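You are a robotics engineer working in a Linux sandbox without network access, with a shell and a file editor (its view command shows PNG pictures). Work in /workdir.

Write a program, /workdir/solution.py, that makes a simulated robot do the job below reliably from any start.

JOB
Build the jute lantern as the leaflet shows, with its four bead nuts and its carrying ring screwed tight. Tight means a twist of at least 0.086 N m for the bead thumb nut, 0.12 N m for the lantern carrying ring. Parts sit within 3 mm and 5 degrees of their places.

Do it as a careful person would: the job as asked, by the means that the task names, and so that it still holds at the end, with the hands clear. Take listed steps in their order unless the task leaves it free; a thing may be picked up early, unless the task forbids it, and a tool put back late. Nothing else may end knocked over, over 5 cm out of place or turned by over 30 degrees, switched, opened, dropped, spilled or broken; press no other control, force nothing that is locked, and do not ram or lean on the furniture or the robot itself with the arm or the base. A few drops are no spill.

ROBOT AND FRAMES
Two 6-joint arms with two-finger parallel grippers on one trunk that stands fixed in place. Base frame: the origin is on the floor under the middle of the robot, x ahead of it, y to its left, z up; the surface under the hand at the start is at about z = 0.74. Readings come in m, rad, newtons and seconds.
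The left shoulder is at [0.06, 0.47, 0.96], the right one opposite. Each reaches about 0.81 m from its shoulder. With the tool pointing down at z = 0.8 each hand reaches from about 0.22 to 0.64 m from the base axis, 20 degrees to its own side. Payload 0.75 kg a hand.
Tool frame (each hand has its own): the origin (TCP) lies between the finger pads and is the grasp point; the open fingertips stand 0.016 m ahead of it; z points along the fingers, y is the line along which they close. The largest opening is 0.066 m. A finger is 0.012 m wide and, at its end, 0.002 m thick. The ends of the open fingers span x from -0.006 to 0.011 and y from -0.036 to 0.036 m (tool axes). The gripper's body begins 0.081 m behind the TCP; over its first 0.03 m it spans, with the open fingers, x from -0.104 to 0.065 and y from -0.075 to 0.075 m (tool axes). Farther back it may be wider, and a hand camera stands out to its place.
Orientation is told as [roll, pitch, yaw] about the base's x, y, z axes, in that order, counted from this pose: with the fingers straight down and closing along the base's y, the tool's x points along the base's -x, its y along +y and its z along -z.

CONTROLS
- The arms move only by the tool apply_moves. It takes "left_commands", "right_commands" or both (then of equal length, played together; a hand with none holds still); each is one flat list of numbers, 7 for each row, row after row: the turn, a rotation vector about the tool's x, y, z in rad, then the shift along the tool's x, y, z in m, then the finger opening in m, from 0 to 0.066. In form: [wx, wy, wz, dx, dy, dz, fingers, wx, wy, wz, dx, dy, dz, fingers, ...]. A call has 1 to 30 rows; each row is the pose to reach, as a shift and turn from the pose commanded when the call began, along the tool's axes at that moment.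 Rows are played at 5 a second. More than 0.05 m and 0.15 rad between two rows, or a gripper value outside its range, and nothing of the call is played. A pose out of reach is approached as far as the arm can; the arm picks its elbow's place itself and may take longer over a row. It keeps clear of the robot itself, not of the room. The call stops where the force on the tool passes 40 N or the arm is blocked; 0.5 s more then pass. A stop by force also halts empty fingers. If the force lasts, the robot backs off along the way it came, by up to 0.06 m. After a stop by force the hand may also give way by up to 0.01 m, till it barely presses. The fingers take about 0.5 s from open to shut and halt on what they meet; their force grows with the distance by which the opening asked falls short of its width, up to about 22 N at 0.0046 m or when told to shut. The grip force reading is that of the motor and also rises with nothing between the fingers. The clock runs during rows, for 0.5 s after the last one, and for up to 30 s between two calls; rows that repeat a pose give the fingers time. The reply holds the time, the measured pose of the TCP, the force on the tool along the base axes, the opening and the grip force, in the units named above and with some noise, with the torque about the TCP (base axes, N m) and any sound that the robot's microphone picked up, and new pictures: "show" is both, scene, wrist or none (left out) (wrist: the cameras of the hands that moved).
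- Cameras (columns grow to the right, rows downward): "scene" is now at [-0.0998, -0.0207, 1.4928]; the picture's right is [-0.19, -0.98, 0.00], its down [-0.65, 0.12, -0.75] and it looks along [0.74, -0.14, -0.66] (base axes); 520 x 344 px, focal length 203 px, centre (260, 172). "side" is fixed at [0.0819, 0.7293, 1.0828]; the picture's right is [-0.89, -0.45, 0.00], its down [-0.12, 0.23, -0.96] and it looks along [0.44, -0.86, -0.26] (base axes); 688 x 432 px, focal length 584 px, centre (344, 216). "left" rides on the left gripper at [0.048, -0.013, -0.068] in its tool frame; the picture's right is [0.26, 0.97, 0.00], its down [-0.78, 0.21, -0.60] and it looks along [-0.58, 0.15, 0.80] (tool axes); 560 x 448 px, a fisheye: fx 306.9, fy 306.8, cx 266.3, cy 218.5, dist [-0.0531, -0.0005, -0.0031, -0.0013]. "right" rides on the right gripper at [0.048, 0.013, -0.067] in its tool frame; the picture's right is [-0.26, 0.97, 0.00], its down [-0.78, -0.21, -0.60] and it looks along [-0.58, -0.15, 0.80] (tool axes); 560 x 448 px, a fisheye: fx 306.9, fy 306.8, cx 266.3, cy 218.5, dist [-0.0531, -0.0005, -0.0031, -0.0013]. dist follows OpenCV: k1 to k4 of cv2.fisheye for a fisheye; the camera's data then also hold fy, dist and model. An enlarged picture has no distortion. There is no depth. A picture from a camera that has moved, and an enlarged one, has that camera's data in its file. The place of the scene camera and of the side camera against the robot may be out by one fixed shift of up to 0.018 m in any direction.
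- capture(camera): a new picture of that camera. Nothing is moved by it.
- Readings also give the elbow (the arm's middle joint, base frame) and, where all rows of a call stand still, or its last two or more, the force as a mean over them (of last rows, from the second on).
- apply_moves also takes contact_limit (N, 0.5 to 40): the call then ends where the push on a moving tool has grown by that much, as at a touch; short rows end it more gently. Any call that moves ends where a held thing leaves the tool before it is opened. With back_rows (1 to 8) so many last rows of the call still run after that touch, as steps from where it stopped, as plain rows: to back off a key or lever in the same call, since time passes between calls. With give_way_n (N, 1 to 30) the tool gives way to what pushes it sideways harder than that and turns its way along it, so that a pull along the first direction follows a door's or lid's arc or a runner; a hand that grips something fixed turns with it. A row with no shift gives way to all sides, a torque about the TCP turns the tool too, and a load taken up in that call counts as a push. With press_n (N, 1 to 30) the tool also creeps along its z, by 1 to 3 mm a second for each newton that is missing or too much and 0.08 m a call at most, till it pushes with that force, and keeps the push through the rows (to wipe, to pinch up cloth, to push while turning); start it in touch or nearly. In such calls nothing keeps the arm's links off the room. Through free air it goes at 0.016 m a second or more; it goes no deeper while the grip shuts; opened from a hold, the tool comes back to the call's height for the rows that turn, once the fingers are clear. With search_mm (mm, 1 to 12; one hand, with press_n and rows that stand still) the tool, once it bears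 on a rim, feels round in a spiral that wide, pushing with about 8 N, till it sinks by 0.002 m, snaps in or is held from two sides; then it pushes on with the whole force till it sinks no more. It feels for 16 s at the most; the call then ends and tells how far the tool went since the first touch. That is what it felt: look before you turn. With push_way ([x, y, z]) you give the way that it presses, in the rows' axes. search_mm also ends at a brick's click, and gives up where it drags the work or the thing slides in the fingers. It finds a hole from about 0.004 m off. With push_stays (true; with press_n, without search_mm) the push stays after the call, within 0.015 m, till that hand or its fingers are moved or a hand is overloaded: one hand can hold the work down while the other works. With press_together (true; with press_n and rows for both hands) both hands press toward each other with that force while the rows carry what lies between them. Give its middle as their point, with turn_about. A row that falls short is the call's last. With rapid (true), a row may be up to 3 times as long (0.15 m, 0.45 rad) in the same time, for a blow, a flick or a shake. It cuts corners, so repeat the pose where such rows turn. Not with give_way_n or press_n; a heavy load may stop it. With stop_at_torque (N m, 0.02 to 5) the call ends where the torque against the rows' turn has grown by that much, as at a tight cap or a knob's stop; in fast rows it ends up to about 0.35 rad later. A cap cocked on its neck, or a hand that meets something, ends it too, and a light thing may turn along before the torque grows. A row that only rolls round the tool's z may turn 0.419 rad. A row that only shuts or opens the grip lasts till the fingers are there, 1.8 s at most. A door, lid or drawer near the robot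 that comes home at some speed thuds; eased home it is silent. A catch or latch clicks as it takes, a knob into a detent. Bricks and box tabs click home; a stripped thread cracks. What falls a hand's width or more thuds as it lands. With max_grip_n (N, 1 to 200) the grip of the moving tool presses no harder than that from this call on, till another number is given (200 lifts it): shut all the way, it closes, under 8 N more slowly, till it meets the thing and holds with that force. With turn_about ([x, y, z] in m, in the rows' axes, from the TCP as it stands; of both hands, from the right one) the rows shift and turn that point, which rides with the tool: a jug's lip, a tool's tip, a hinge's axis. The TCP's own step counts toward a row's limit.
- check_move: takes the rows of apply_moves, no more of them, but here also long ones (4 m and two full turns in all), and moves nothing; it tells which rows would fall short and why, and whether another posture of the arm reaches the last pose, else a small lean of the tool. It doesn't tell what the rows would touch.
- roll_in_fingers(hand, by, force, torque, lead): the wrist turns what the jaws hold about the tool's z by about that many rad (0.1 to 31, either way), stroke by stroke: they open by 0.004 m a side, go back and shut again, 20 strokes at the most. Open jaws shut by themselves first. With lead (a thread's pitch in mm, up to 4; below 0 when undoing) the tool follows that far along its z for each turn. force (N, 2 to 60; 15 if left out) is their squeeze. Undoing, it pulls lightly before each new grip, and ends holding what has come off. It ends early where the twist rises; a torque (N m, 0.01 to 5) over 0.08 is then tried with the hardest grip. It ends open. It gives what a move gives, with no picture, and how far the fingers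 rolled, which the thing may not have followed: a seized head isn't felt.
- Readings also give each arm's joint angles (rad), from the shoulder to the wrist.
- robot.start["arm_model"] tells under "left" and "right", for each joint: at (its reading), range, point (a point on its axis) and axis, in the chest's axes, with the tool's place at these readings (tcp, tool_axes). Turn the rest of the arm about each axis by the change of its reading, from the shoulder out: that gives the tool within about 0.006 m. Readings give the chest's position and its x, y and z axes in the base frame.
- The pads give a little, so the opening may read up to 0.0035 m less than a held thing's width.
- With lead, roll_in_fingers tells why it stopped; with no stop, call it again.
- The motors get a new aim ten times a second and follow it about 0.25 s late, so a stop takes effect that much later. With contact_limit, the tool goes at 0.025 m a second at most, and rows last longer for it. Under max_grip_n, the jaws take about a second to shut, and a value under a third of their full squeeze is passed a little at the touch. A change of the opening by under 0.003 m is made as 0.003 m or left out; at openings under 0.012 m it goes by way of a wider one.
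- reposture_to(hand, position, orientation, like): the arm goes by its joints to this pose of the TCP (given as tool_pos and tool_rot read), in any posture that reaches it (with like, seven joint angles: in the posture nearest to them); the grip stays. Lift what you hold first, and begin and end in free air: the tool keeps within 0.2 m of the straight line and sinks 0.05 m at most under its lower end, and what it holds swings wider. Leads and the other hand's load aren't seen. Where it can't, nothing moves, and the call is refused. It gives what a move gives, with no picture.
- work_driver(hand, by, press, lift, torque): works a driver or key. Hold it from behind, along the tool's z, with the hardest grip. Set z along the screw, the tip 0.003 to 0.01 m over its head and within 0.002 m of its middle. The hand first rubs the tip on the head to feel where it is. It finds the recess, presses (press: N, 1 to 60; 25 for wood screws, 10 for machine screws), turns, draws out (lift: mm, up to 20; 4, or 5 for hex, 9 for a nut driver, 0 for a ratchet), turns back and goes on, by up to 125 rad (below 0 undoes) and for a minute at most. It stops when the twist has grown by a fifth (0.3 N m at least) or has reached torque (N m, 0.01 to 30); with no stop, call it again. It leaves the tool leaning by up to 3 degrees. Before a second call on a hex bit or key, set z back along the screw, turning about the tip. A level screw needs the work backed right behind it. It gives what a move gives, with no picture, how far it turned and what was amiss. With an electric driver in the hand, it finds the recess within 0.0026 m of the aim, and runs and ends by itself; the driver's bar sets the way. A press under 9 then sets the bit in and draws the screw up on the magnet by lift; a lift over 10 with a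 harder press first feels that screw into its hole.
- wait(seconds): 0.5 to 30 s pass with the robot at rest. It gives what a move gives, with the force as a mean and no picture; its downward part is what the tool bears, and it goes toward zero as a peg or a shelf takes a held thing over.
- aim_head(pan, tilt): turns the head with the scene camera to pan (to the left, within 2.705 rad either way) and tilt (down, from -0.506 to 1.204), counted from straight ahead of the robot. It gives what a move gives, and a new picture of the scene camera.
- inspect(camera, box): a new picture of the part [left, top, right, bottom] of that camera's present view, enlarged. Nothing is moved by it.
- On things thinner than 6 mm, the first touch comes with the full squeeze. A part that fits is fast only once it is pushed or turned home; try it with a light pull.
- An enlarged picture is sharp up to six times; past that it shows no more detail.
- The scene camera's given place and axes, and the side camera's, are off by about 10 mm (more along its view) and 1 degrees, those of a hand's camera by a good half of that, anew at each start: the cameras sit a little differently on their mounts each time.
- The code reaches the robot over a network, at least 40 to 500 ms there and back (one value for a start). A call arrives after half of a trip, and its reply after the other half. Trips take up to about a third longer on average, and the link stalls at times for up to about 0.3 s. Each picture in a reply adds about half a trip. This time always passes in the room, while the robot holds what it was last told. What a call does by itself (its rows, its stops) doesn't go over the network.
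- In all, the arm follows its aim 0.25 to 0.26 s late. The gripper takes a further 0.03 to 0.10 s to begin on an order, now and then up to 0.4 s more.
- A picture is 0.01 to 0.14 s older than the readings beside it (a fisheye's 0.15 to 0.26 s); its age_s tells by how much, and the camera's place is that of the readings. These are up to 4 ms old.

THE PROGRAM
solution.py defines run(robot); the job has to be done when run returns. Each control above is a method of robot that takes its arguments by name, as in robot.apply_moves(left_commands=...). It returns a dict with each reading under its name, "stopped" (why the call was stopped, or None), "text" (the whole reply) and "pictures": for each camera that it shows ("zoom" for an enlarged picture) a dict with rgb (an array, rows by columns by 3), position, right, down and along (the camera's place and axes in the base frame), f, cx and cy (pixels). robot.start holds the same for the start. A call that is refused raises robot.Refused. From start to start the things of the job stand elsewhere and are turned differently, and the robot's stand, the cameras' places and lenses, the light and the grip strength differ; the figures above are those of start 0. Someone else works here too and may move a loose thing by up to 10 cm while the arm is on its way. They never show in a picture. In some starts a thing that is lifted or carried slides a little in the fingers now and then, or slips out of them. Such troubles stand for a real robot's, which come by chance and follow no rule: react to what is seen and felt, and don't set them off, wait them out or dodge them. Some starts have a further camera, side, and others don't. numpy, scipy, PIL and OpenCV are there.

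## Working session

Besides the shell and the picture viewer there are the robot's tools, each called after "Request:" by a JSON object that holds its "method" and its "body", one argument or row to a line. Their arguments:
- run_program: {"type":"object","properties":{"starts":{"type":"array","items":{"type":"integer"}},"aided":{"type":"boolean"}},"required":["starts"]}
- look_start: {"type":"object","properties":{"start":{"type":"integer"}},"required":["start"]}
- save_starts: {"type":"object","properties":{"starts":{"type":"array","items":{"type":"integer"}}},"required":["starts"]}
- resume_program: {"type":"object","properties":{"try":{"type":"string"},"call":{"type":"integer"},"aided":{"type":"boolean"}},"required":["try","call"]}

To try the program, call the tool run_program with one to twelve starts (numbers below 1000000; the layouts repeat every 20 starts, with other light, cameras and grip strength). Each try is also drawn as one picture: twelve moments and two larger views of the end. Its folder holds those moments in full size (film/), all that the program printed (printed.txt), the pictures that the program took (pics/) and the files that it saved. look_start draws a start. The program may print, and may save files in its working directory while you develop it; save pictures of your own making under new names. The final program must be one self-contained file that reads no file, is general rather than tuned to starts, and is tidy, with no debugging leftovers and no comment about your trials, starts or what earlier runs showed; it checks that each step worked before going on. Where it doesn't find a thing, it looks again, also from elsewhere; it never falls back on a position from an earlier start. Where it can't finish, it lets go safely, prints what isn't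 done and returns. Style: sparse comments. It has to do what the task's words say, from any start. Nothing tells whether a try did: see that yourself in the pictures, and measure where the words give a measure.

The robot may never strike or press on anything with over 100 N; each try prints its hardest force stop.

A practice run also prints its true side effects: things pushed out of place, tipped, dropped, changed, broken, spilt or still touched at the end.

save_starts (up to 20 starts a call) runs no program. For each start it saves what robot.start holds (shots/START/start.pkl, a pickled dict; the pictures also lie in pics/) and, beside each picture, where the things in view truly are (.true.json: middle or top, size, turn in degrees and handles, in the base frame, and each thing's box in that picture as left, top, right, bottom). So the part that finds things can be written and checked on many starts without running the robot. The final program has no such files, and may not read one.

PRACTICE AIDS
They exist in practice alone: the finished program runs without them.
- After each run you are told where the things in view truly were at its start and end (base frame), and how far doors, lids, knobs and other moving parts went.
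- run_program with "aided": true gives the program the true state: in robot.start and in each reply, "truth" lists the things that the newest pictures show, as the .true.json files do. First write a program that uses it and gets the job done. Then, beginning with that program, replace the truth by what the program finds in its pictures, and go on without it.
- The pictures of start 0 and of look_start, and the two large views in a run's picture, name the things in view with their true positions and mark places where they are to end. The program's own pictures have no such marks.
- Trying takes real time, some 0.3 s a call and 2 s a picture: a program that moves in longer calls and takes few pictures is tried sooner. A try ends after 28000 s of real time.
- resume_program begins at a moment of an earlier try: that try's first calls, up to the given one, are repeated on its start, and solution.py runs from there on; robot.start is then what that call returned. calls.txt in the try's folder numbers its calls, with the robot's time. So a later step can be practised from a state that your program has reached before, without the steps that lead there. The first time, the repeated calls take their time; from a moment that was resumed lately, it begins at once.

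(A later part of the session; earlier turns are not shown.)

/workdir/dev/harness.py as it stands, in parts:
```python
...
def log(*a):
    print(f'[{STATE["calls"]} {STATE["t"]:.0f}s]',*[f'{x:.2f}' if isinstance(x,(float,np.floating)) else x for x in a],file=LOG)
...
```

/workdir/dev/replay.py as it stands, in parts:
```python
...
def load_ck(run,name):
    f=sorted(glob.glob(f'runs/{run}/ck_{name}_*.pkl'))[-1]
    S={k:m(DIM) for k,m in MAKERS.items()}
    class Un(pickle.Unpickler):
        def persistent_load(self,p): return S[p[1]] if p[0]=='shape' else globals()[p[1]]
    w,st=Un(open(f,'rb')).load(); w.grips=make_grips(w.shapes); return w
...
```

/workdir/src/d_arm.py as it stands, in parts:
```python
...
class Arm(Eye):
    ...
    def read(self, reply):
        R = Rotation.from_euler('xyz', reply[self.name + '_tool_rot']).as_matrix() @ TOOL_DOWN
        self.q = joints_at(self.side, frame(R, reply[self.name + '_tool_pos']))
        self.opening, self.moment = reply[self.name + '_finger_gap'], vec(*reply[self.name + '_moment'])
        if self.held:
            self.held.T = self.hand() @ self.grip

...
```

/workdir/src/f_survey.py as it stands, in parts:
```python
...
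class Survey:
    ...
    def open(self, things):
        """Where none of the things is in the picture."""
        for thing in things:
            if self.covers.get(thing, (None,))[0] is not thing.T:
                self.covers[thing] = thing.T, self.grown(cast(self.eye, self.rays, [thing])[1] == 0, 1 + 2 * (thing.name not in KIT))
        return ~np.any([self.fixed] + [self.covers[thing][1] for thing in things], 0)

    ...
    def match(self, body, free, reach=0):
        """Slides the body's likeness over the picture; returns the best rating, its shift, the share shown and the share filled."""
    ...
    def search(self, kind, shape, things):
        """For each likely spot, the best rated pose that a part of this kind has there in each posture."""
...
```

```bash
cd /workdir && V='look[0-9]|TEXT' W=150 tools/lg 021_start103 'STEP 13 ' 110 | cut -c1-150
```

```text
[1186 2026s] STEP 13 nut
[1190 2034s] PLAN nut 0.4 pick right
[1194 2042s] GONE nut [-132.9 -82.2 7.4] 1.0 1.0
[1195 2042s] FOUND nut 0.6 0.7 1.0 p[-132.3 -82.5 7.7] lean[1.1 4.3] yaw0.0
[1195 2042s] EXAMINED nut p[-132.3 -82.6 7.5] lean[-3.8 3.7] yaw0.1
[1195 2042s] PLAN nut 0.5 pick right
[1198 2051s] nut 0.7/86 p[-133.2 -82.3 8.4] lean[-3.5 3.7] yaw-45.1 d [0 0.2 -0.2 -0.8 0.3 0.9]
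[1206 2062s] grip nut 19.8 20.5 [0 -0.1 -0.1 1.4 -1.5 2.5]
[1209 2064s] nut 0.6/93 p[-129.6 -82.3 52.1] lean[-2.1 1.5] yaw-44.6 d [1.6 2.3 0 -0.8 0.8 0.9]
[1209 2064s] PLAN nut 0 insert right
[1218 2083s] nut 0.6/142 p[-48.4 47.3 164.3] lean[-0.8 -0.2] yaw31.1 d [0.2 -0.6 0 1.5 0.9 -1.7]
[1218 2083s] insert nut h 25.3 due inf misses 0 [0.1 -0.9 0.8 -3.0 1.4] [0 0 0]
[1229 2093s] nut 0.6/142 p[-45.9 44.5 146.7] lean[-0.4 0] yaw30.7 d [-0.1 0.1 0 0 -0.2 0]
[1229 2093s] insert nut h 7.7 due 7.5 misses 0 [0 -0.4 0.5 -0.5 -1.3] [0 0.2 0]
[1241 2105s] nut 0.6/140 p[-47.1 45.4 146.8] lean[-0.2 -0.2] yaw32.3 d [0 0 0 -0.2 -0.1 0]
[1241 2105s] insert nut h 7.8 due 7.5 misses 1 [0.2 -0.2 2.2 -1.5 -0.5] [0 0 0]
[1253 2116s] nut 0.6/144 p[-45.4 45.2 147.7] lean[0 0] yaw27.8 d [-0.1 0.3 0 0.0 0.1 -0.1]
[1253 2116s] insert nut h 8.7 due 7.5 misses 2 [0 0 -2.2 0.1 -0.7] [0 0.2 0]
[1265 2128s] nut 0.6/143 p[-45.6 46.5 148.9] lean[-0.4 -0.5] yaw30.2 d [0.1 -0.1 0 0 -0.1 0.1]
[1265 2128s] insert nut h 9.9 due 7.5 misses 3 [0.5 -0.4 0.1 0 0.5] [-0.1 0 0.0]
[1276 2138s] nut 0.6/139 p[-46.5 45.8 148.6] lean[-0.2 -0.1] yaw32.6 d [-0.1 0.2 0 0.0 0.1 0]
[1276 2138s] insert nut h 9.6 due 7.9 misses 4 [0.1 -0.2 2.5 -0.9 -0.1] [0 0.2 0]
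[1288 2150s] nut 0.6/140 p[-45.9 45.6 147.4] lean[-0.3 -0.3] yaw28.0 d [0.1 0 0 0 0.1 0]
[1288 2150s] insert nut h 8.4 due 7.6 misses 5 [0.3 -0.4 -2.0 -0.3 -0.3] [0 0.1 0]
[1300 2161s] nut 0.6/143 p[-46.0 47.7 148.4] lean[-0.5 -0.4] yaw30.2 d [0 0 0 0 -0.1 0]
[1300 2161s] insert nut h 9.4 due 7.5 misses 6 [0.4 -0.5 0.1 -0.4 1.7] [-0.1 0.1 0]
[1308 2168s] nut 0.6/140 p[-45.8 45.2 146.4] lean[-0.6 -0.3] yaw32.5 d [0.1 -0.3 0 0.2 0.2 -0.1]
[1308 2168s] insert nut h 7.4 due 7.5 misses 7 [0.3 -0.7 2.4 -0.2 -0.7] [-0.2 0.1 0]
[1314 2172s] nut 0.6/140 p[-45.1 46.8 143.5] lean[0.1 0] yaw30.3 d [-0.3 0.8 0 0.4 0.5 0.6]
[1314 2172s] insert nut h 4.5 due 1.5 misses 0 [0 0.0 0.2 0.4 0.7] [0 0 0.0]
[1326 2184s] nut 0.6/141 p[-46.3 46.3 142.9] lean[-1.0 -0.4] yaw32.6 d [0 -0.3 0 -0.4 0 -0.3]
[1326 2184s] insert nut h 3.9 due 2.5 misses 1 [0.3 -1.0 2.4 -0.1 0.7] [0 0.1 0]
[1338 2195s] nut 0.6/142 p[-45.8 45.3 143.1] lean[-0.2 -0.3] yaw28.1 d [-0.1 0.3 0 0 -0.2 0.2]
[1338 2195s] insert nut h 4.1 due 1.9 misses 2 [0.3 -0.2 -2.0 0.2 -0.1] [0 0 0]
[1347 2203s] nut 0.7/142 p[-45.5 46.0 141.3] lean[-0.8 -0.8] yaw30.3 d [0.4 -0.3 0 0.5 0 -0.4]
[1347 2203s] insert nut h 2.3 due 2.1 misses 3 [0.8 -0.8 0.2 0.1 0.1] [-0.1 0.1 0]
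[1359 2215s] nut 0.6/142 p[-46 45.9 142.0] lean[-0.7 -0.6] yaw32.4 d [0.1 -0.2 0 -0.3 -0.1 -0.2]
[1359 2215s] insert nut h 3.0 due 1.5 misses 4 [0.5 -0.7 2.4 -0.3 0] [0 0 0.0]
[1371 2226s] nut 0.6/141 p[-44.7 46.2 145.9] lean[-0.5 -0.4] yaw27.7 d [-0.1 0.1 0 0.6 0.2 0.4]
[1371 2226s] insert nut h 6.9 due 1.5 misses 5 [0.4 -0.5 -2.6 1.5 0.4] [-0.2 0.1 0]
[1383 2239s] nut 0.6/141 p[-46.9 47.5 147.6] lean[-0.6 -0.3] yaw30.5 d [-0.1 0 0 -0.1 0.6 -0.3]
[1383 2239s] insert nut h 8.6 due 4.9 misses 6 [0.3 -0.6 0.2 0 1.6] [0 0.0 0]
[1393 2248s] nut 0.6/142 p[-46.6 45.3 149.0] lean[-0.4 -0.2] yaw32.4 d [0 -0.3 0 0.1 0.2 0.1]
[1393 2248s] insert nut h 10.0 due 7.5 misses 7 [0.2 -0.4 2.1 0 0.1] [-0.1 0.1 0]
[1405 2259s] nut 0.6/145 p[-45.4 46.3 150.7] lean[-0.3 -0.3] yaw28.1 d [0 0.1 0 0 -0.1 0]
[1405 2259s] insert nut h 11.7 due 8.0 misses 8 [0.3 -0.3 -2.2 1.2 1.1] [0 0 0]
[1417 2271s] nut 0.6/142 p[-46.7 46.5 151.8] lean[-1.0 -0.9] yaw30.5 d [0.3 -0.3 0 -0.1 0 -0.2]
[1417 2271s] insert nut h 12.8 due 9.7 misses 9 [0.8 -1.0 0.1 -0.1 1.3] [0 0.2 0]
[1429 2283s] nut 0.6/139 p[-45.6 44.8 152.1] lean[-0.7 -0.5] yaw32.4 d [0.1 -0.2 0 0 0.1 0.1]
[1429 2283s] insert nut h 13.1 due 10.9 misses 10 [0.5 -0.7 2.1 1.0 -0.3] [0 -0.1 0]
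[1441 2294s] nut 0.6/144 p[-46.0 46.4 151.2] lean[0.1 0] yaw28.1 d [-0.2 0.5 0 -0.1 -0.2 0]
[1441 2294s] insert nut h 12.2 due 11.1 misses 11 [0 0.1 -2.1 0.7 1.2] [0.1 -0.1 0]
[1453 2306s] nut 0.6/143 p[-46.6 45.6 151.4] lean[-0.7 -0.7] yaw30.4 d [0.2 -0.3 0 0.1 0 0]
[1453 2306s] insert nut h 12.4 due 10.2 misses 12 [0.7 -0.8 0 0.0 0.5] [-0.1 0 0.0]
[1465 2317s] nut 0.6/142 p[-44.6 45.9 154] lean[-0.9 -0.9] yaw32.6 d [0.2 -0.1 0 0.1 0 0]
[1465 2317s] insert nut h 14.9 due 10.4 misses 13 [0.8 -0.9 2.3 2.0 0.7] [-0.1 0.1 0]
[1477 2328s] nut 0.6/146 p[-48.2 45.6 155.0] lean[-0.1 -0.1] yaw28.1 d [-0.1 0.2 0 0 0.1 0]
[1477 2328s] insert nut h 16.0 due 13.1 misses 14 [0.1 -0.1 -2.1 -1.5 0.4] [-0.1 0.1 0]
[1477 2328s] TROUBLE Trouble('the nut does not go in')
[1478 2328s] PLAN nut 1.8 set_down right
[1484 2348s] nut 0.6/92 p[-161.9 178.1 31.5] lean[0.6 0] yaw15.0 d [-0.1 0.9 0 -1.4 -0.3 1.4]
[1495 2362s] nut 0.7/86 p[-158.7 180.0 7.9] lean[0.2 0] yaw15.0 d [0 0.2 0 1.2 0 0.4]
[1495 2362s] PLAN nut 0.4 pick right
[1499 2372s] nut 0.6/90 p[-158.9 180.3 9.4] lean[0.1 0.4] yaw-179.9 d [-0.4 -0.1 0 -0.2 0.2 1.4]
[1507 2383s] grip nut 19.2 20.5 [0.1 -0.1 0 0.1 -0.9 6.1]
[1510 2386s] nut 0.7/86 p[-157.8 178.5 56.1] lean[0.8 -0.1] yaw-180.0 d [0 1.2 0 0.9 -0.3 0.4]
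[1510 2386s] PLAN nut 0 insert right
[1519 2409s] nut 0.6/140 p[-46.4 46.3 169.1] lean[-0.4 -1.0] yaw-89.0 d [0.2 -0.2 0 0.0 -1.4 -1.8]
[1519 2409s] insert nut h 30.1 due inf misses 0 [1.0 -0.4 0.8 -0.6 0.2] [-0.1 0.1 0]
[1525 2414s] nut 0.6/147 p[-45.9 47.2 158.2] lean[-0.7 -0.2] yaw-89.8 d [-0.4 -0.3 0 0.0 0.1 -2.0]
[1525 2414s] insert nut h 19.1 due 19.5 misses 0 [0.2 -0.8 0 0 1.1] [0 0.2 0]
[1536 2424s] nut 0.6/146 p[-44.4 46.6 150.4] lean[-0.7 -0.8] yaw-89.9 d [0.3 -0.3 0 0.0 0 0.0]
[1536 2424s] insert nut h 11.4 due 7.5 misses 0 [0.9 -0.7 0 1.4 0.5] [-0.1 0 0.0]
[1548 2436s] nut 0.6/140 p[-45.8 47.0 152.6] lean[-1.1 -0.4] yaw-87.4 d [-0.3 -0.3 0 0 -0.1 0]
[1548 2436s] insert nut h 13.6 due 9.5 misses 1 [0.3 -1.1 2.4 0 1] [0 0.1 0]
[1560 2448s] nut 0.6/136 p[-45.1 46.7 152.4] lean[-0.6 -1.0] yaw-91.7 d [0.5 -0.2 0 0 -0.1 0.1]
[1560 2448s] insert nut h 13.4 due 11.7 misses 2 [1.0 -0.6 -1.8 0.7 0.7] [0 0 0]
[1572 2459s] nut 0.6/135 p[-45.8 47.9 154.6] lean[-0.9 -0.4] yaw-89.7 d [-0.1 -0.2 0 0.0 0 0]
[1572 2459s] insert nut h 15.6 due 11.5 misses 3 [0.4 -0.9 0.1 0 1.9] [0 0.2 0]
[1584 2470s] nut 0.6/143 p[-45.9 46.9 156.0] lean[-0.7 -0.1] yaw-87.5 d [-0.5 -0.1 0 0.1 -0.1 -0.1]
[1584 2470s] insert nut h 17.0 due 13.6 misses 4 [0.1 -0.8 2.4 0 0.9] [0 0.1 0]
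[1593 2478s] nut 0.6/137 p[-44.3 46.3 157.0] lean[-0.5 -0.2] yaw-91.9 d [-0.1 0 0 0 0.1 0.2]
[1593 2478s] insert nut h 18.0 due 15.0 misses 5 [0.2 -0.5 -2.0 1.5 0.3] [-0.1 0.1 0]
[1605 2490s] nut 0.6/135 p[-46.0 47.7 157.6] lean[-0.8 -0.4] yaw-89.7 d [0 -0.1 0 -0.1 0 -0.1]
[1605 2490s] insert nut h 18.6 due 16.0 misses 6 [0.4 -0.8 0.1 0 1.7] [0 0.1 0]
[1617 2502s] nut 0.6/141 p[-45.0 47.1 159.2] lean[-0.9 -0.8] yaw-87.4 d [0.1 -0.1 0 0.0 0 0]
[1617 2502s] insert nut h 20.2 due 16.6 misses 7 [0.7 -0.9 2.5 0.9 1.0] [0 0.2 0]
[1629 2513s] nut 0.6/134 p[-44.9 46.9 159.5] lean[-0.6 -0.6] yaw-92.2 d [0 0 0 -0.1 0 0.2]
[1629 2513s] insert nut h 20.5 due 18.3 misses 8 [0.6 -0.6 -2.3 0.9 0.9] [0 0 0]
[1638 2521s] nut 0.6/141 p[-46.3 46.9 158.8] lean[-0.4 0] yaw-89.9 d [-0.4 0 0.0 0 0 -0.4]
[1638 2521s] insert nut h 19.8 due 18.5 misses 9 [0 -0.4 0 -0.3 0.8] [0 0 0]
[1650 2533s] nut 0.6/143 p[-44.6 45.2 159.0] lean[-0.6 0.3] yaw-87.8 d [-0.5 -0.1 0 0.0 0 0.2]
[1650 2533s] insert nut h 20.0 due 17.8 misses 10 [-0.3 -0.6 2.0 1.2 -0.7] [-0.1 0.1 0]
[1662 2545s] nut 0.6/139 p[-44.8 48.0 160.6] lean[-0.9 -1.3] yaw-92.1 d [0.7 0 0 -0.1 0.1 0]
[1662 2545s] insert nut h 21.6 due 18.0 misses 11 [1.3 -0.9 -2.2 1.0 1.9] [0 0.1 0]
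[1674 2556s] nut 0.6/140 p[-46.2 46.3 160.6] lean[-0.4 -1.1] yaw-90.0 d [0.6 0 0 0.1 -0.2 -0.1]
[1674 2556s] insert nut h 21.6 due 19.8 misses 12 [1.1 -0.4 -0.1 -0.3 0.3] [0 0 0]
[1686 2568s] nut 0.6/143 p[-45.3 45.4 158.2] lean[-0.2 0.3] yaw-87.4 d [-0.3 -0.1 0 0 0.1 0.4]
[1686 2568s] insert nut h 19.2 due 19.7 misses 13 [-0.3 -0.2 2.4 0.6 -0.5] [0.1 -0.1 0]
[1697 2578s] nut 0.6/134 p[-45.9 46.3 148.3] lean[-0.6 -1.1] yaw-89.9 d [0.6 -0.1 0 -0.2 -0.2 0]
[1697 2578s] insert nut h 9.2 due 7.5 misses 0 [1.1 -0.6 0 0 0.3] [-0.1 0.1 0]
[1709 2590s] nut 0.6/139 p[-45.8 45.6 145.3] lean[-0.3 1.0] yaw-87.6 d [-1.2 -0.1 0 0.1 -0.1 -0.5]
[1709 2590s] insert nut h 6.2 due 7.5 misses 1 [-1.0 -0.3 2.2 0 -0.4] [0.1 -0.1 0]
[1715 2594s] nut 0.6/136 p[-45.6 45.7 138.4] lean[0.1 1.2] yaw-89.7 d [-1.3 0 0.0 0.1 -0.3 0.4]
[1715 2594s] insert nut h -0.6 due 1.5 misses 0 [-1.2 0.1 0.2 0.1 -0.6] [-0.2 0 0.0]
[1723 2602s] nut 0.7/172 p[-45.7 45.8 137.7] lean[-0.5 1.2] yaw-89.8 d [0 -0.7 0 0.1 -0.1 -0.8]
[1723 2602s] PLACED nut 0.7 0.5 -1.2 1.3
[1723 2602s] ARC nut right 0 -208.0 -424.0
[1729 2624s] nut 0.7/91 p[-45.7 46.1 139.2] lean[0 0.1] yaw-89.8 d [-0.1 0 0.0 -0.1 -0.2 1.4]
[1740 2638s] shut gap 19.9 F 18.4 f [-6 -4.9 -0.4] m [0.1 0 0]
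```

```bash
cd /workdir && ls runs/021_start103 | head -40 | tr '\n' ' '; cat tools/build_log.py
```

```text
calls.txt ck_0_72_104.1.pkl ck_10_749_1197.8.pkl ck_11_788_1268.5.pkl ck_12_996_1664.6.pkl ck_13_1186_2025.7.pkl ck_14_1904_2954.6.pkl ck_15_2145_3377.3.pkl ck_16_2193_3449.8.pkl ck_1_146_255.0.pkl ck_2_199_347.9.pkl ck_3_273_454.0.pkl ck_4_343_556.9.pkl ck_5_417_658.5.pkl ck_6_489_759.9.pkl ck_7_552_856.2.pkl ck_8_621_977.8.pkl ck_9_676_1066.0.pkl film.png log.txt looks printed.txt servo.pkl solution.py """Self-contained build that keeps the notes and logs: python3 tools/build_log.py OUT [extra.py]"""
import glob,sys,re
text=''.join(open(f).read() for f in sorted(glob.glob('/workdir/src/*.py')))
lib=open('/workdir/dev/lib.py').read(); h=open('/workdir/dev/harness.py').read()
tail='\nimport glob,os,pickle,sys,time,json\n'+lib[lib.index('np.set_printoptions'):lib.index('PL=[')]
tail+=h[h.index('import traceback'):h.index('_send=Arm.send')]+h[h.index('class Spy'):h.index('def true_start')]+h[h.index('def P(w'):h.index('def restore')]
tail+='''
_fit_in,_prepare=Builder.fit_in,Builder.prepare
def fit_in(self,place):
    n=len(self.done); log('STEP',n,place.kind); _fit_in(self,place); checkpoint(self,str(n+1))
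def prepare(self):
    _prepare(self); checkpoint(self,'0')
Builder.fit_in,Builder.prepare=fit_in,prepare
'''
if len(sys.argv)>2: tail+=open(sys.argv[2]).read()
tail+='run=guarded(run)\n'
out="import os\nos.environ['OPENBLAS_NUM_THREADS']='1'\n"+text+tail
compile(out,'solution.py','exec'); open(sys.argv[1],'w').write(out); print(out.count('\n'),'lines')
```

```bash
cd /workdir && cat dev/replay.py; cat > /tmp/lag.py <<'E'
exec(open('/workdir/dev/replay.py').read())
np.set_printoptions(precision=0,suppress=True,linewidth=200)
for s in (103,100,110,105,106):
    for k in (0,3,6,9,11,12,13,14,15,16):
        try: w=load_ck(f'021_start{s}',str(k))
        except Exception as e: continue
        w=w[0] if isinstance(w,tuple) else w
        a=w.arms[0]; print(s,k,'lag+',a.lag[1]*1e3,'lag-',a.lag[-1]*1e3)
E
python3 /tmp/lag.py; ls -la runs/*/servo.pkl | awk '$5>1000{print $5,$9}'
```

```text
import os,sys
os.chdir('/workdir')
exec(open('/workdir/dev/harness.py').read())
import json
from PIL import Image
def pics_of(run):
    calls=[l.split() for l in open(f'runs/{run}/calls.txt') if l[0].isdigit()]
    ns=[int(c[0]) for c in calls if c[-1] in('capture','inspect','aim_head')]
    fs=sorted([f for f in glob.glob(f'runs/{run}/pics/*.png') if not os.path.basename(f).startswith('000')],key=lambda f:int(os.path.basename(f).split('_')[0]))
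    ns=ns[len(ns)-len(fs):] if len(fs)<len(ns) else ns
    return dict(zip(ns,fs))
def load_pic(f):
    d=json.load(open(f[:-4]+'.json')); d['rgb']=np.array(Image.open(f).convert('RGB')); return d
def load_ck(run,name):
    f=sorted(glob.glob(f'runs/{run}/ck_{name}_*.pkl'))[-1]
    S={k:m(DIM) for k,m in MAKERS.items()}
    class Un(pickle.Unpickler):
        def persistent_load(self,p): return S[p[1]] if p[0]=='shape' else globals()[p[1]]
    w,st=Un(open(f,'rb')).load(); w.grips=make_grips(w.shapes); return w
def set_arm(arm,pic):
    arm.q=joints_at(arm.side,given_pose(pic)@inv(arm.given_mount))
103 0 lag+ [ 1.  3. -2. -1.  0. -0.] lag- [ 0. -0. -1. -1. -2.  1.]
103 3 lag+ [ 2.  4. -2.  1.  1. -4.] lag- [ 2. -4. -6. -1.  1.  0.]
103 6 lag+ [ 2. -1.  1.  1.  2. -1.] lag- [ 1. -3. -1. -0. -5. -1.]
103 9 lag+ [ 2.  3. -4. -2.  1.  1.] lag- [ 1. -2. -3. -0.  1.  0.]
103 11 lag+ [ 3.  6. -4. -2.  1.  0.] lag- [ 2.  1. -4.  1.  1.  5.]
103 12 lag+ [ 3.  9. -7. -1.  3. -1.] lag- [ 1.  1. -6. -2. -0.  2.]
103 13 lag+ [ 3. -7. -1.  0. -4. -7.] lag- [  0. -12.   5.  -3.  -6.  -1.]
103 14 lag+ [  5. -15.   7.  -7.  -4. -15.] lag- [  3. -15.   7.  -8.  -8. -12.]
103 15 lag+ [  2. -15.  -2.  -4.  -3. -15.] lag- [ -0. -15.  -1.  -8.  -5. -15.]
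103 16 lag+ [  3. -15.  -9.  -4.   1. -14.] lag- [  3. -15.  -3.   3.  -3. -14.]
100 0 lag+ [ 0.  0.  1.  0. -2. -0.] lag- [ 2. -2.  1. -1. -2.  1.]
100 3 lag+ [ 1.  3.  2.  1. -1. -1.] lag- [ 1. -2. -2.  0. -3.  2.]
100 6 lag+ [-0.  2. -5.  2.  0. -1.] lag- [ 1. -3.  0. -2.  1. -1.]
100 9 lag+ [ 1.  2. -2. -5.  0. -1.] lag- [ 2. -3. -2. -3.  1.  4.]
100 11 lag+ [ 1.  1. -4. -1. -1. -2.] lag- [-0. -2.  0. -1.  1.  0.]
100 12 lag+ [-0.  0. -5.  2.  0. -5.] lag- [-3. -0. -3.  2.  2. -5.]
100 13 lag+ [ 2.  2. -6. -4. -2.  1.] lag- [ 2. -3.  2. -2.  0.  2.]
100 14 lag+ [-0. -2. -4.  0.  0. -2.] lag- [ 1. -2.  1.  1.  0.  0.]
100 15 lag+ [ 1.  1.  4. -2. -3. -2.] lag- [ 1. -9.  3. -3. -6.  0.]
100 16 lag+ [ 0.  1.  0. -2. -4. -1.] lag- [ 0. -7.  6. -1. -3.  1.]
110 0 lag+ [-0. -1. -1.  1.  1. -3.] lag- [-1.  1. -3. -1. -2. -3.]
110 3 lag+ [ 1.  1.  4.  2. -0.  1.] lag- [-0. -5. -0. -1. -4. -2.]
110 6 lag+ [-1. -2. -2.  3. -1. -3.] lag- [-0. -3.  1.  0. -1. -4.]
110 9 lag+ [-1. -0. -0.  4. -3. -0.] lag- [ 1. -6.  1.  3. -1. -3.]
110 11 lag+ [-1. -1. -4.  1. -3. -1.] lag- [ 1. -4.  3.  2.  2. -0.]
110 12 lag+ [ 0.  5. -5.  1.  4. -2.] lag- [ 1. -4. -7. -3.  0. -2.]
110 13 lag+ [ -1. -10.  -1.  -0.   1.  -4.] lag- [  1. -13.  -4.  -4.  -5.   0.]
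110 14 lag+ [  2. -15.  -4.  -7.  -2.  -0.] lag- [  2. -15.  -3.  -7.  -3.   4.]
110 15 lag+ [  2. -15.  -4.  -6.  -2.   3.] lag- [  3. -15.  -5.  -5.  -4.   0.]
110 16 lag+ [  2. -15.  -2.  -5.  -1.  -3.] lag- [  2. -15.  -6.   2.  -4.   3.]
105 0 lag+ [ 1.  0. -1.  2. -2. -0.] lag- [-1. -1.  0. -1. -1. -1.]
105 3 lag+ [ 2.  5. -2.  2.  1.  2.] lag- [ 2. -2. -6.  0. -1.  0.]
105 6 lag+ [ 0. -1.  1.  1. -0.  0.] lag- [-1. -5. -0.  3. -3. -1.]
105 9 lag+ [ 1. -0.  1.  3. -2.  1.] lag- [-0. -6.  2.  3. -2.  0.]
105 11 lag+ [ 2.  1.  3. -5. -3.  1.] lag- [ 1. -5.  0.  1. -2. -1.]
105 12 lag+ [ 1.  1.  3. -3. -1. -3.] lag- [ -0. -10.   7.  -1.  -4.  -1.]
105 13 lag+ [ 1.  0.  9. -0. -2.  0.] lag- [ -1. -11.   5.  -3.  -7.   1.]
105 14 lag+ [ 3. -0.  7.  1. -2. -1.] lag- [  1. -11.   6.  -2.  -5.   1.]
106 0 lag+ [ 1.  1. -3.  0. -2. -3.] lag- [ 0. -1.  0. -1.  0.  0.]
106 3 lag+ [ 2.  7. -7.  2. -1. -4.] lag- [ 1. -2. -4.  3.  3. -0.]
106 6 lag+ [ 2.  1. -5. -3.  3.  1.] lag- [ 2. -3. -1.  1. -1.  3.]
106 9 lag+ [ 1.  7. -2.  0.  4. -2.] lag- [ 2. -5. -8. -1. -1. -0.]
106 11 lag+ [ 2.  3. -7.  0.  4. -0.] lag- [ 3. -1. -5.  0.  3.  3.]
106 12 lag+ [ 3.  5. -9. -4. -1.  5.] lag- [ 2.  2. -5. -8.  7.  2.]
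106 13 lag+ [ 3.  5. -5. -3.  1.  3.] lag- [ 2. -4. -1. -5. -2.  5.]
106 14 lag+ [  2.   9. -11.  -1.   5.   3.] lag- [  2.   5. -11.  -3.  11.   5.]
20041 runs/009_start30/servo.pkl
11195 runs/009_start31/servo.pkl
12674 runs/009_start50/servo.pkl
90923 runs/010_start30/servo.pkl
8380 runs/010_start31/servo.pkl
109076 runs/011_start20/servo.pkl
119161 runs/011_start25/servo.pkl
106115 runs/011_start30/servo.pkl
96151 runs/011_start36/servo.pkl
9068 runs/011_start50/servo.pkl
251880 runs/012_start30/servo.pkl
86245 runs/013_start25/servo.pkl
82418 runs/014_start20/servo.pkl
19453 runs/015_start41/servo.pkl
17645 runs/015_start45/servo.pkl
18468 runs/015_start46/servo.pkl
17765 runs/015_start47/servo.pkl
17837 runs/015_start48/servo.pkl
17765 runs/015_start49/servo.pkl
17818 runs/015_start51/servo.pkl
17744 runs/015_start53/servo.pkl
17690 runs/015_start54/servo.pkl
17869 runs/015_start55/servo.pkl
325735 runs/016_start60/servo.pkl
141364 runs/016_start64/servo.pkl
280302 runs/016_start66/servo.pkl
230215 runs/016_start67/servo.pkl
231657 runs/016_start69/servo.pkl
133201 runs/016_start70/servo.pkl
212866 runs/016_start73/servo.pkl
12084 runs/016_start76/servo.pkl
7120 runs/016_start77/servo.pkl
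197451 runs/017_start62/servo.pkl
196617 runs/017_start64/servo.pkl
202043 runs/017_start68/servo.pkl
382035 runs/017_start69/servo.pkl
185859 runs/017_start70/servo.pkl
227068 runs/017_start71/servo.pkl
303720 runs/017_start72/servo.pkl
197889 runs/017_start74/servo.pkl
43109 runs/017_start75/servo.pkl
185168 runs/017_start76/servo.pkl
194517 runs/017_start77/servo.pkl
360909 runs/017_start81/servo.pkl
31661 runs/019_start64/servo.pkl
114314 runs/020_start64/servo.pkl
```

```bash
cd /workdir && cat runs/021*/log.txt | grep STOPPED | sed -E 's/^\[[0-9]+ [0-9]+s\] //; s/[0-9]+(\.[0-9]+)?/N/g' | sort | uniq -c | sort -rn | cut -c1-330; cat runs/021*/log.txt | grep TEXT | sed -E 's/^\[[0-9]+ [0-9]+s\] //; s/[0-9]+(\.[0-9]+)?/N/g' | sort | uniq -c | sort -rn | cut -c1-260 | head -20
```

```text
      4 STOPPED stopped in row N (right hand): the held thing left the tool; the commanded pose is now the measured one
      2 STOPPED stopped in row N (right hand): the torque grew by the amount asked; the commanded pose is now the measured one
```

```bash
cd /workdir && sed -n '/STEP 12 /,/STEP 13 /p' runs/021_start103/log.txt | grep -E "turn|STROKE|STOPPED|shut" | sed -E 's/\[ +/[/g; s/ +/ /g; s/\.([] ])/\1/g' | cut -c1-190 | tail -42
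```

```text
[1079 1828s] STROKE turns 1.77 height 3.55 tight False felt 0 over 0.00
[1082 1831s] shut gap 19.6 F 18.0 f [-10 -4.3 0.3] m [-0.06 -0.08 0 ]
[1083 1840s] turn -84.00 twist -0.01 False gap 19.6 F 17.2 f [12.2 3.5 -0.6] m [0.1 -0.13 0.01] lag [1.87 -49.25 -2.86 2.45 0.46 5.96]
[1090 1850s] STROKE turns 2.36 height 3.06 tight False felt 0 over 0.00
[1093 1855s] shut gap 19.8 F 18.1 f [1.9 -0.4 3.5] m [-0.06 0.31 -0.04]
[1094 1861s] turn -84.00 twist -0.01 False gap 19.6 F 17.3 f [13.5 3.8 -0.5] m [0.03 0.14 0.01] lag [1.69 -51.4 -0.89 -1.49 -2.05 10.67]
[1098 1871s] STROKE turns 2.94 height 2.59 tight False felt 0 over 0.00
[1099 1872s] shut gap 19.8 F 18.3 f [13 5.9 0.7] m [0.02 -0.1 -0.02]
[1100 1880s] turn -84.00 twist -0.01 False gap 19.6 F 17.7 f [12.4 4.6 0.3] m [-0.01 0.15 0.01] lag [1.51 -46.86 -3.58 0.99 -0.44 8.29]
[1107 1890s] STROKE turns 3.53 height 2.09 tight False felt 0 over 0.00
[1110 1895s] shut gap 19.8 F 18.4 f [7.8 3.7 -0.5] m [0.09 -0.12 -0.02]
[1111 1902s] turn -84.00 twist -0.07 False gap 19.6 F 18.0 f [11.1 3.9 0.2] m [-0.11 0.13 0.07] lag [2.08 -45.06 -5.97 0.55 -1.09 8.09]
[1115 1912s] STROKE turns 4.12 height 1.62 tight False felt 0 over 0.00
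[1116 1914s] shut gap 19.6 F 19.1 f [6.6 2.6 -0.4] m [0.12 -0.23 -0.01]
[1117 1920s] turn -84.00 twist -0.05 False gap 19.6 F 17.8 f [12.6 4.7 0.6] m [-0.14 0.21 0.05] lag [1.42 -45.69 -4.24 0.71 -1.71 9.46]
[1124 1930s] STROKE turns 4.71 height 1.07 tight False felt 0 over 0.00
[1126 1934s] shut gap 19.8 F 18.7 f [11.4 4 0.3] m [0.04 0.02 -0.03]
[1127 1936s] turn 87.89 twist -0.03 False gap 19.8 F 18.4 f [-7.1 -3 1.5] m [-0.01 0.09 0.03] lag [-2.69 -1.05 -17.74 2.75 4.43 7.86]
[1128 1940s] turn 47.79 twist -0.04 False gap 19.6 F 17.4 f [2.9 0.8 10.3] m [-0.06 0.32 0.04] lag [0.03 -7.06 -6.78 1 -3.25 3.7 ]
[1129 1942s] turn 7.68 twist -0.02 False gap 19.4 F 17.5 f [14.7 5.1 0.4] m [-0.13 0.28 0.02] lag [-2.93 -46.32 -3.32 2.25 1.9 7.46]
[1130 1944s] turn -32.43 twist 0.00 False gap 19.4 F 17.7 f [7.3 3 0.3] m [0.13 -0.1 0 ] lag [-2.59 -48.59 2.3 2.83 -3.31 6.27]
[1131 1946s] turn -72.54 twist -0.05 False gap 19.4 F 17.7 f [12.2 5.8 0.6] m [-0.17 0.11 0.05] lag [0.94 -48.53 1.96 1.3 -5.97 10.94]
[1132 1948s] turn -84.00 twist -0.04 False gap 19.4 F 17.5 f [12.8 5.5 1.2] m [-0.11 0.09 0.04] lag [1.73 -46.88 -1.21 0.9 -3.26 7.55]
[1139 1958s] STROKE turns 5.30 height 0.74 tight False felt 0 over 0.59
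[1140 1960s] shut gap 19.6 F 18.6 f [7.1 3.6 -1 ] m [0.11 -0.17 -0.04]
[1141 1963s] turn 87.89 twist 0.02 False gap 19.6 F 19.1 f [-14.3 -6.1 -0.1] m [0.11 -0.16 -0.02] lag [-2.69 -6.55 -13.06 2.48 0.55 6.39]
[1142 1966s] turn 47.79 twist -0.04 False gap 19.6 F 18.0 f [-14.3 -5.3 0.9] m [-0.05 0.15 0.04] lag [-1.62 -4.17 -16.81 0.59 -3.21 5.58]
[1143 1968s] turn 7.68 twist -0.07 False gap 19.4 F 17.7 f [10.7 5.6 -0.6] m [-0.24 0.04 0.07] lag [-3.28 -45.09 -8.23 3.99 4.88 7.66]
[1144 1971s] turn -32.43 twist -0.03 False gap 19.4 F 18.1 f [5 2.3 0.4] m [-0.1 -0.03 0.03] lag [-1.26 -47.76 -3.39 1.38 -0.09 5.6 ]
[1145 1973s] turn -72.54 twist -0.04 False gap 19.4 F 17.8 f [13.9 5.3 0.9] m [-0.08 0.38 0.04] lag [1.59 -45.04 -7.52 0.56 2.8 4.5 ]
[1146 1974s] turn -84.00 twist -0.07 False gap 19.4 F 18.1 f [8.7 4.3 -0.2] m [-0.07 -0.03 0.07] lag [1.88 -46.54 -4.96 -0.18 -0.59 7.35]
[1153 1984s] STROKE turns 5.89 height 0.16 tight False felt 0 over 1.18
[1156 1989s] shut gap 19.6 F 18.5 f [0.9 0.7 3.8] m [-0.07 0.31 -0.01]
[1157 1991s] turn 87.89 twist -0.19 False gap 20.1 F 20.3 f [-8.7 -3.7 1.8] m [-0.08 0.14 0.19] lag [-2.41 -0.99 -21.2 3.01 4.76 18.24]
[1163 1996s] STROKE turns 6.00 height -0.03 tight True felt 1 over 1.29
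[1165 2000s] shut gap 20.1 F 18.5 f [10.4 4 -0.6] m [0.01 -0.02 -0.01]
[1166 2002s] STOPPED stopped in row 5 (right hand): the torque grew by the amount asked; the commanded pose is now the measured one
[1166 2002s] turn 105.42 twist 0.15 True gap 19.4 F 18.8 f [-4.9 -1.1 0.1] m [0.05 -0.17 -0.15] lag [0 0 0 0 0 0]
[1172 2006s] STROKE turns 6.06 height 0.09 tight True felt 2 over 1.35
[1176 2012s] shut gap 19.9 F 18.4 f [-7.9 -3.7 2.4] m [-0.02 -0.21 -0.02]
[1177 2015s] turn 87.89 twist -0.24 False gap 19.8 F 20.0 f [-14.9 -7.8 -1.1] m [-0.04 0.03 0.24] lag [1.92 12.9 -7.01 5.99 -4.94 39.35]
[1183 2020s] STROKE turns 6.17 height 0.43 tight True felt 3 over 1.46
```

```bash
cd /workdir && grep -n STOPPED runs/021*/log.txt | cut -c1-130; f(){ sed -E 's/\[ +/[/g; s/ +/ /g; s/\.([] ])/\1/g; s/([0-9]{2})\.[0-9]+/\1/g' | cut -c1-170; }; grep -E "turn|STROKE|STOPPED|shut|ARC| nut " runs/021_start110/log.txt | grep -m1 -B14 -A16 STOPPED | f
```

```text
runs/021_start103/log.txt:639:[1166 2002s] STOPPED stopped in row 5 (right hand): the torque grew by the amount asked; the command
runs/021_start107/log.txt:446:[828 1482s] STOPPED stopped in row 6 (right hand): the held thing left the tool; the commanded pose 
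runs/021_start109/log.txt:887:[1695 3621s] STOPPED stopped in row 4 (right hand): the torque grew by the amount asked; the command
runs/021_start110/log.txt:647:[1196 2082s] STOPPED stopped in row 5 (right hand): the held thing left the tool; the commanded pose
runs/021_start110/log.txt:1032:[1957 3446s] STOPPED stopped in row 3 (right hand): the held thing left the tool; the commanded pos
runs/021_start110/log.txt:1057:[1997 3496s] STOPPED stopped in row 3 (right hand): the held thing left the tool; the commanded pos
[1171 2039s] shut gap 19 F 19 f [-8.6 -4.2 0.6] m [-0.08 -0.09 0.01]
[1172 2042s] turn -264 twist -0.13 False gap 19 F 21 f [-8 -4.7 -0.8] m [-0.12 0.11 0.13] lag [-1.12 -8.27 -7.65 0.34 -5.83 15]
[1173 2044s] turn -304 twist -0.02 False gap 19 F 20 f [-8.4 -2.9 0.9] m [0.07 -0.16 0.02] lag [-4.92 -8.72 -5.45 0.07 -6.7 10]
[1174 2047s] turn -344 twist -0.03 False gap 19 F 19 f [11 5.9 -0.7] m [-0.06 0.05 0.03] lag [-3.33 -47 1.77 -1.93 -1.61 9.63]
[1175 2049s] turn -384 twist -0.11 False gap 19 F 19 f [10 5.7 -0.9] m [-0.03 0.01 0.11] lag [-2.22 -50 8.86 -0.7 -8.99 17]
[1176 2052s] turn -424 twist -0.16 False gap 19 F 18 f [7.5 3.2 -0.5] m [0.1 -0.14 0.16] lag [6.4 -49 8.2 3.74 -9.59 21]
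[1182 2061s] nut 0.78/120 p[46 -46 134 ] lean[-0.01 -0.04] yaw-55 d [0.05 -0.01 -2.56 -0.06 0.4 0.34]
[1182 2061s] STROKE turns 6.56 height 0.41 tight True felt 1 over 1.16
[1184 2065s] shut gap 20 F 18 f [1 -1.1 -0.5] m [0.1 -0.29 -0.03]
[1185 2067s] turn -264 twist -0.08 False gap 19 F 21 f [-10 -5.4 1.1] m [0.04 -0.1 0.08] lag [-4.57 -6.18 -8.98 2.6 0.05 10]
[1191 2072s] nut 0.78/119 p[46 -46 134] lean[0.01 -0.01] yaw-96 d [0.01 0.01 -0.17 0.17 0.1 0.14]
[1191 2072s] STROKE turns 6.67 height 0.47 tight False felt 0 over 1.27
[1194 2077s] shut gap 20 F 18 f [-7.7 -4 0.5] m [0.11 -0.09 -0.03]
[1195 2079s] turn -264 twist -0.04 False gap 19 F 18 f [-9.4 -1.4 -0.7] m [0.14 -0.2 0.04] lag [-7.08 -7.79 -3.22 -8.61 -2.15 9.78]
[1196 2082s] STOPPED stopped in row 5 (right hand): the held thing left the tool; the commanded pose is now the measured one
[1196 2082s] turn -289 twist -0.02 True gap 0.0 F 25 f [1.8 1.4 0.7] m [-0.13 0.15 0.02] lag [0 0 0 0 0 0]
[1202 2087s] nut 0.77/116 p[45 -46 134] lean[-0.05 -0.03] yaw-164 d [0.03 -0.05 -3.08 -0.22 0.83 0.57]
[1202 2087s] STROKE turns 6.85 height 0.91 tight True felt 1 over 1.45
[1206 2094s] shut gap 19 F 17 f [0.4 -0.1 3 ] m [-0.06 0.16 0.01]
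[1207 2096s] turn -264 twist -0.09 False gap 19 F 20 f [-10 -5.7 0.1] m [-0.09 0.06 0.09] lag [-0.57 17 -14 4.2 1.07 7.69]
[1213 2100s] nut 0.78/113 p[46 -45 134] lean[-0.03 -0.01] yaw154 d [0.01 -0.03 -0.56 1.02 0.74 -0.11]
[1213 2100s] STROKE turns 6.96 height 0.72 tight False felt 0 over 1.45
[1217 2107s] shut gap 20 F 19 f [-9.4 -5.9 -1 ] m [0.18 -0.19 0.06]
[1218 2110s] turn -264 twist -0.07 False gap 19 F 21 f [-9.1 -3.9 -0.6] m [-0.01 0.05 0.07] lag [-2.07 11 -5.21 0.27 -5.35 14]
[1219 2112s] turn -304 twist -0.04 False gap 19 F 20 f [-4.2 -2.1 0.6] m [-0.11 0.24 0.04] lag [-2.04 10 -3.98 -3.5 -4.07 11]
[1220 2114s] turn -344 twist 0.02 False gap 19 F 19 f [11 5.8 -4.3] m [-0.08 0.2 -0.02] lag [-2.63 -35 3.53 1.26 0.42 2.77]
[1221 2116s] turn -384 twist -0.07 False gap 19 F 19 f [10 4.9 -3.4] m [-0.08 0.11 0.07] lag [-2.33 -32 1.14 3.99 -1.72 2.58]
[1222 2119s] turn -424 twist -0.17 False gap 19 F 18 f [11 3.7 -1.9] m [-0.07 0.22 0.17] lag [0.81 -31 3.85 4.32 -5.79 12]
[1228 2128s] nut 0.80/118 p[46 -45 134] lean[-0.02 -0.02] yaw-49 d [0.02 -0.02 -3.14 0.5 0.32 0.31]
[1228 2128s] STROKE turns 7.52 height 0.59 tight True felt 1 over 2.01
[1234 2140s] PLAN nut 0.53 pick right
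```

```bash
cd /workdir && cat > tools/strokes.py <<'E'
import re,sys,glob
for d in sorted(glob.glob(f'/workdir/runs/{sys.argv[1]}*')):
    cur=None;tw=[]
    def out():
        if cur: print(d.split('start')[-1],cur[0],f'n={len(cur)-1} {t-t0}s',' '.join(cur[-int(sys.argv[2]):]))
    for l in open(d+'/log.txt'):
        m=re.match(r'\[\d+ (\d+)s\]',l)
        if not m: continue
        now=int(m[1])
        m=re.search(r'ARC (\w+) (\w)\w* (\S+) (\S+) (\S+)',l)
        if m: out(); t0=t=now; cur=[f'{m[1]}{m[2].upper()} tilt{float(m[3]):.0f} arc{float(m[4])-float(m[5]):.0f}']
        m=re.search(r'turn \S+ twist (\S+)',l)
        if m: tw.append(float(m[1]))
        m=re.search(r'STROKE turns (\S+) height (\S+) tight (\w)\w* felt (\d) over (\S+)',l)
        if m: t=now; cur.append(f'{float(m[1]):.1f}/h{float(m[2]):.1f}/{-100*min(tw):.0f}{"T"*(m[3]=="T")}'); tw=[]
    out()
E
python3 tools/strokes.py 021 6
```

```text
100 nutL tilt40 arc92 n=26 390s 5.4/h0.3/5 5.6/h0.1/4 5.9/h-0.0/9 6.1/h-0.2/13T 6.2/h-0.2/3 6.5/h0.0/8
100 nutR tilt30 arc128 n=21 327s 5.7/h0.1/4 6.0/h-0.1/31T 6.1/h0.1/3 6.5/h-0.0/17T 6.6/h-0.1/-0 6.9/h0.0/16T
100 nutL tilt30 arc140 n=16 288s 4.3/h0.9/5 4.7/h0.5/-3 5.1/h0.4/-1 5.4/h0.0/2 5.8/h-0.1/9 6.2/h-0.0/15T
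100 nutR tilt0 arc216 n=21 349s 7.0/h0.3/23T 7.1/h0.9/11 7.3/h0.7/19T 7.5/h0.5/9 7.8/h0.5/21T 7.9/h0.5/7
100 ringR tilt40 arc120 n=26 415s 5.3/h0.7/8 5.5/h0.6/8 5.8/h0.3/6 6.0/h0.3/22T 6.0/h-0.0/19T 6.0/h0.0/18T
103 nutR tilt10 arc152 n=17 306s 5.1/h0.5/4 5.5/h0.7/6 5.9/h0.0/3 6.1/h-0.4/19T 6.2/h-0.2/26T 6.4/h-0.1/26T
103 nutR tilt0 arc212 n=13 287s 4.7/h1.1/5 5.3/h0.7/5 5.9/h0.2/7 6.0/h-0.0/19T 6.1/h0.1/-15T 6.2/h0.4/24T
103 nutR tilt0 arc216 n=14 347s 5.4/h0.7/7 6.0/h0.1/19T 6.1/h0.0/11 6.3/h0.1/19T 6.5/h0.0/5 6.8/h0.1/24T
103 nutR tilt0 arc216 n=11 304s 3.6/h1.8/6 4.2/h1.3/3 4.8/h1.0/4 5.4/h0.4/8 6.0/h-0.0/5 6.6/h0.1/29T
105 nutR tilt30 arc132 n=21 310s 5.6/h0.2/2 6.0/h0.1/12T 6.1/h-0.0/-3 6.2/h0.1/8T 6.3/h0.1/8T 6.4/h0.1/13T
105 nutR tilt0 arc216 n=13 254s 4.8/h1.4/4 5.4/h0.9/1 6.0/h0.6/7 6.1/h0.5/29T 6.2/h0.6/23T 6.3/h0.7/21T
105 nutR tilt0 arc216 n=14 283s 5.4/h1.8/3 6.0/h1.5/10 6.6/h1.1/18 6.7/h0.8/14T 6.8/h1.0/14T 6.9/h1.1/15T
106 nutR tilt40 arc112 n=27 476s 6.2/h-0.0/14T 6.4/h-0.0/-4 6.6/h0.0/12T 6.7/h-0.0/-0 6.9/h0.0/10T 7.0/h0.0/-3
106 nutR tilt20 arc156 n=27 511s 7.6/h0.8/0 8.0/h0.7/15T 8.1/h0.8/-2 8.4/h0.8/16T 8.5/h0.7/0 8.8/h0.8/15T
106 nutR tilt10 arc160 n=16 355s 4.9/h0.9/7 5.3/h0.8/3 5.8/h0.3/3 6.2/h0.1/21T 6.3/h-0.1/1 6.8/h-0.2/23T
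106 nutR tilt0 arc216 n=5 158s nutR tilt0 arc216 0.6/h4.2/8 1.2/h3.5/4 1.8/h3.1/0 2.4/h2.5/7 3.0/h2.0/3
107 nutR tilt20 arc152 n=21 390s 6.2/h0.0/12T 6.4/h-0.1/5 6.5/h-0.2/14T 6.6/h0.0/4 6.7/h0.1/8 6.9/h-0.0/13T
107 nutR tilt0 arc216 n=13 332s 4.8/h1.1/7 5.4/h0.7/3 6.0/h0.3/5 6.1/h0.4/33T 6.2/h0.3/20T 6.3/h0.3/28T
107 nutR tilt0 arc216 n=17 404s 6.3/h0.2/20T 6.5/h0.3/3 6.8/h0.3/21T 6.9/h0.5/-0 7.1/h0.3/15T 7.2/h0.4/2
109 nutR tilt30 arc136 n=18 372s 4.9/h0.8/-2 5.3/h0.6/-0 5.7/h0.2/6 6.0/h0.1/22T 6.2/h-0.1/18T 6.3/h-0.1/16T
109 nutR tilt0 arc216 n=19 422s 6.6/h0.1/24T 6.7/h0.3/9 6.9/h0.1/19T 7.0/h0.4/12T 7.1/h0.3/11 7.2/h0.4/10
109 nutR tilt0 arc216 n=13 320s 4.8/h1.9/1 5.4/h1.4/1 6.0/h0.7/5 6.3/h0.7/12T 6.5/h0.5/21T 6.6/h0.8/16T
109 nutR tilt0 arc216 n=17 406s 6.5/h0.4/-1 6.7/h0.2/18T 6.8/h0.2/-1 6.9/h0.3/-5T 7.0/h0.7/1 7.5/h0.5/21T
110 nutR tilt0 arc216 n=13 288s 4.8/h1.4/5 5.4/h1.0/-0 6.0/h0.5/8 6.1/h0.4/19T 6.2/h0.4/19T 6.3/h0.4/16T
110 nutR tilt0 arc216 n=15 330s 6.0/h0.5/11 6.6/h0.4/16T 6.7/h0.5/8 6.8/h0.9/4T 7.0/h0.7/9 7.5/h0.6/17T
110 nutR tilt0 arc216 n=15 332s 6.0/h0.3/6 6.1/h0.2/17T 6.2/h0.2/15 6.3/h0.2/21T 6.5/h0.2/19T 6.6/h0.1/19T
110 nutR tilt0 arc216 n=14 315s 5.4/h1.4/7 6.0/h0.8/3 6.6/h0.3/7 6.7/h0.2/21T 6.8/h0.3/16T 6.9/h0.2/21T
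110 ringR tilt0 arc212 n=19 393s 6.1/h1.2/14T 6.2/h0.5/8T 6.3/h0.1/10 6.3/h0.3/24T 6.4/h0.3/24T 6.4/h0.1/6T
113 nutR tilt30 arc136 n=18 351s 4.9/h0.8/0 5.3/h0.4/3 5.7/h0.2/3 6.0/h0.2/25T 6.2/h-0.0/31T 6.3/h0.1/9T
113 nutR tilt0 arc216 n=13 318s 4.8/h1.4/2 5.4/h0.9/4 6.0/h0.7/11 6.6/h1.0/12T 6.7/h0.6/9 7.3/h0.4/19T
113 nutR tilt0 arc216 n=29 548s 9.2/h0.9/10 9.3/h0.8/12T 9.4/h1.1/10 9.9/h0.6/13T 10.0/h0.9/14T 10.1/h0.8/12T
113 nutR tilt0 arc216 n=17 356s 6.2/h2.1/16T 6.8/h1.6/27 7.4/h0.9/23 7.5/h0.9/19T 7.7/h0.9/21T 7.8/h0.8/18T
113 ringR tilt20 arc152 n=10 193s 1.3/h4.8/2 1.5/h4.3/6 1.8/h4.3/3 2.0/h4.0/11 2.3/h3.8/6 2.5/h3.6/11
115 nutL tilt40 arc84 n=33 523s 6.4/h0.1/15T 6.5/h0.3/12T 6.6/h0.2/4 6.7/h0.2/10T 6.8/h0.2/6 7.0/h0.2/5
115 nutR tilt30 arc128 n=24 435s 6.3/h0.3/5 6.5/h0.1/18T 6.6/h0.3/8 6.8/h0.3/16T 6.9/h0.4/9 7.2/h0.4/14T
115 nutR tilt30 arc132 n=21 412s 5.9/h0.3/4 6.2/h0.1/17T 6.3/h0.2/7 6.7/h0.1/19T 6.8/h0.2/5 7.2/h0.1/12
115 nutR tilt0 arc216 n=5 149s nutR tilt0 arc216 0.6/h4.2/3 1.2/h4.2/2 1.8/h3.7/7 2.4/h3.4/6 3.0/h2.9/-3
118 nutR tilt10 arc176 n=21 375s 6.7/h0.8/10 7.1/h0.8/16T 7.2/h0.8/11 7.4/h0.8/13T 7.5/h0.9/13T 7.6/h1.0/16T
118 nutR tilt0 arc216 n=13 313s 4.8/h1.2/0 5.4/h0.7/6 6.0/h0.2/6 6.1/h-0.2/29T 6.2/h-0.0/29T 6.3/h-0.0/26T
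118 nutR tilt0 arc216 n=13 297s 4.8/h1.6/3 5.4/h1.1/2 6.0/h0.5/5 6.2/h0.4/25T 6.3/h0.5/22T 6.5/h0.4/14T
118 nutR tilt0 arc216 n=13 299s 4.8/h1.2/2 5.4/h0.6/8 6.0/h0.2/5 6.2/h-0.1/14T 6.3/h0.1/15T 6.5/h-0.2/17T
118 ringR tilt0 arc216 n=14 329s 4.5/h1.5/5 5.0/h1.1/7 5.5/h0.7/8 6.0/h0.1/36T 6.0/h0.1/24T 6.1/h-0.1/18T
119 nutR tilt30 arc140 n=18 343s 5.1/h0.5/4 5.4/h0.0/0 5.8/h-0.0/-3 6.2/h-0.5/19T 6.3/h-0.1/7 6.7/h-0.2/17T
119 nutR tilt0 arc216 n=13 283s 4.8/h1.1/1 5.4/h0.7/6 6.0/h0.3/5 6.1/h0.1/14T 6.2/h0.2/20T 6.3/h0.3/15T
119 nutR tilt0 arc216 n=13 278s 4.8/h1.4/5 5.4/h0.9/3 6.0/h0.4/12 6.1/h0.4/21T 6.2/h0.3/24T 6.3/h0.3/26T
119 nutR tilt0 arc216 n=13 279s 4.8/h1.2/1 5.4/h0.5/9 6.0/h0.1/7 6.1/h0.8/22T 6.2/h0.4/15T 6.3/h0.3/20T
119 ringR tilt20 arc164 n=26 429s 5.3/h0.9/3 5.5/h0.5/5 5.8/h0.3/7 6.0/h-0.2/23T 6.0/h-0.1/55T 6.0/h-0.2/63T
```

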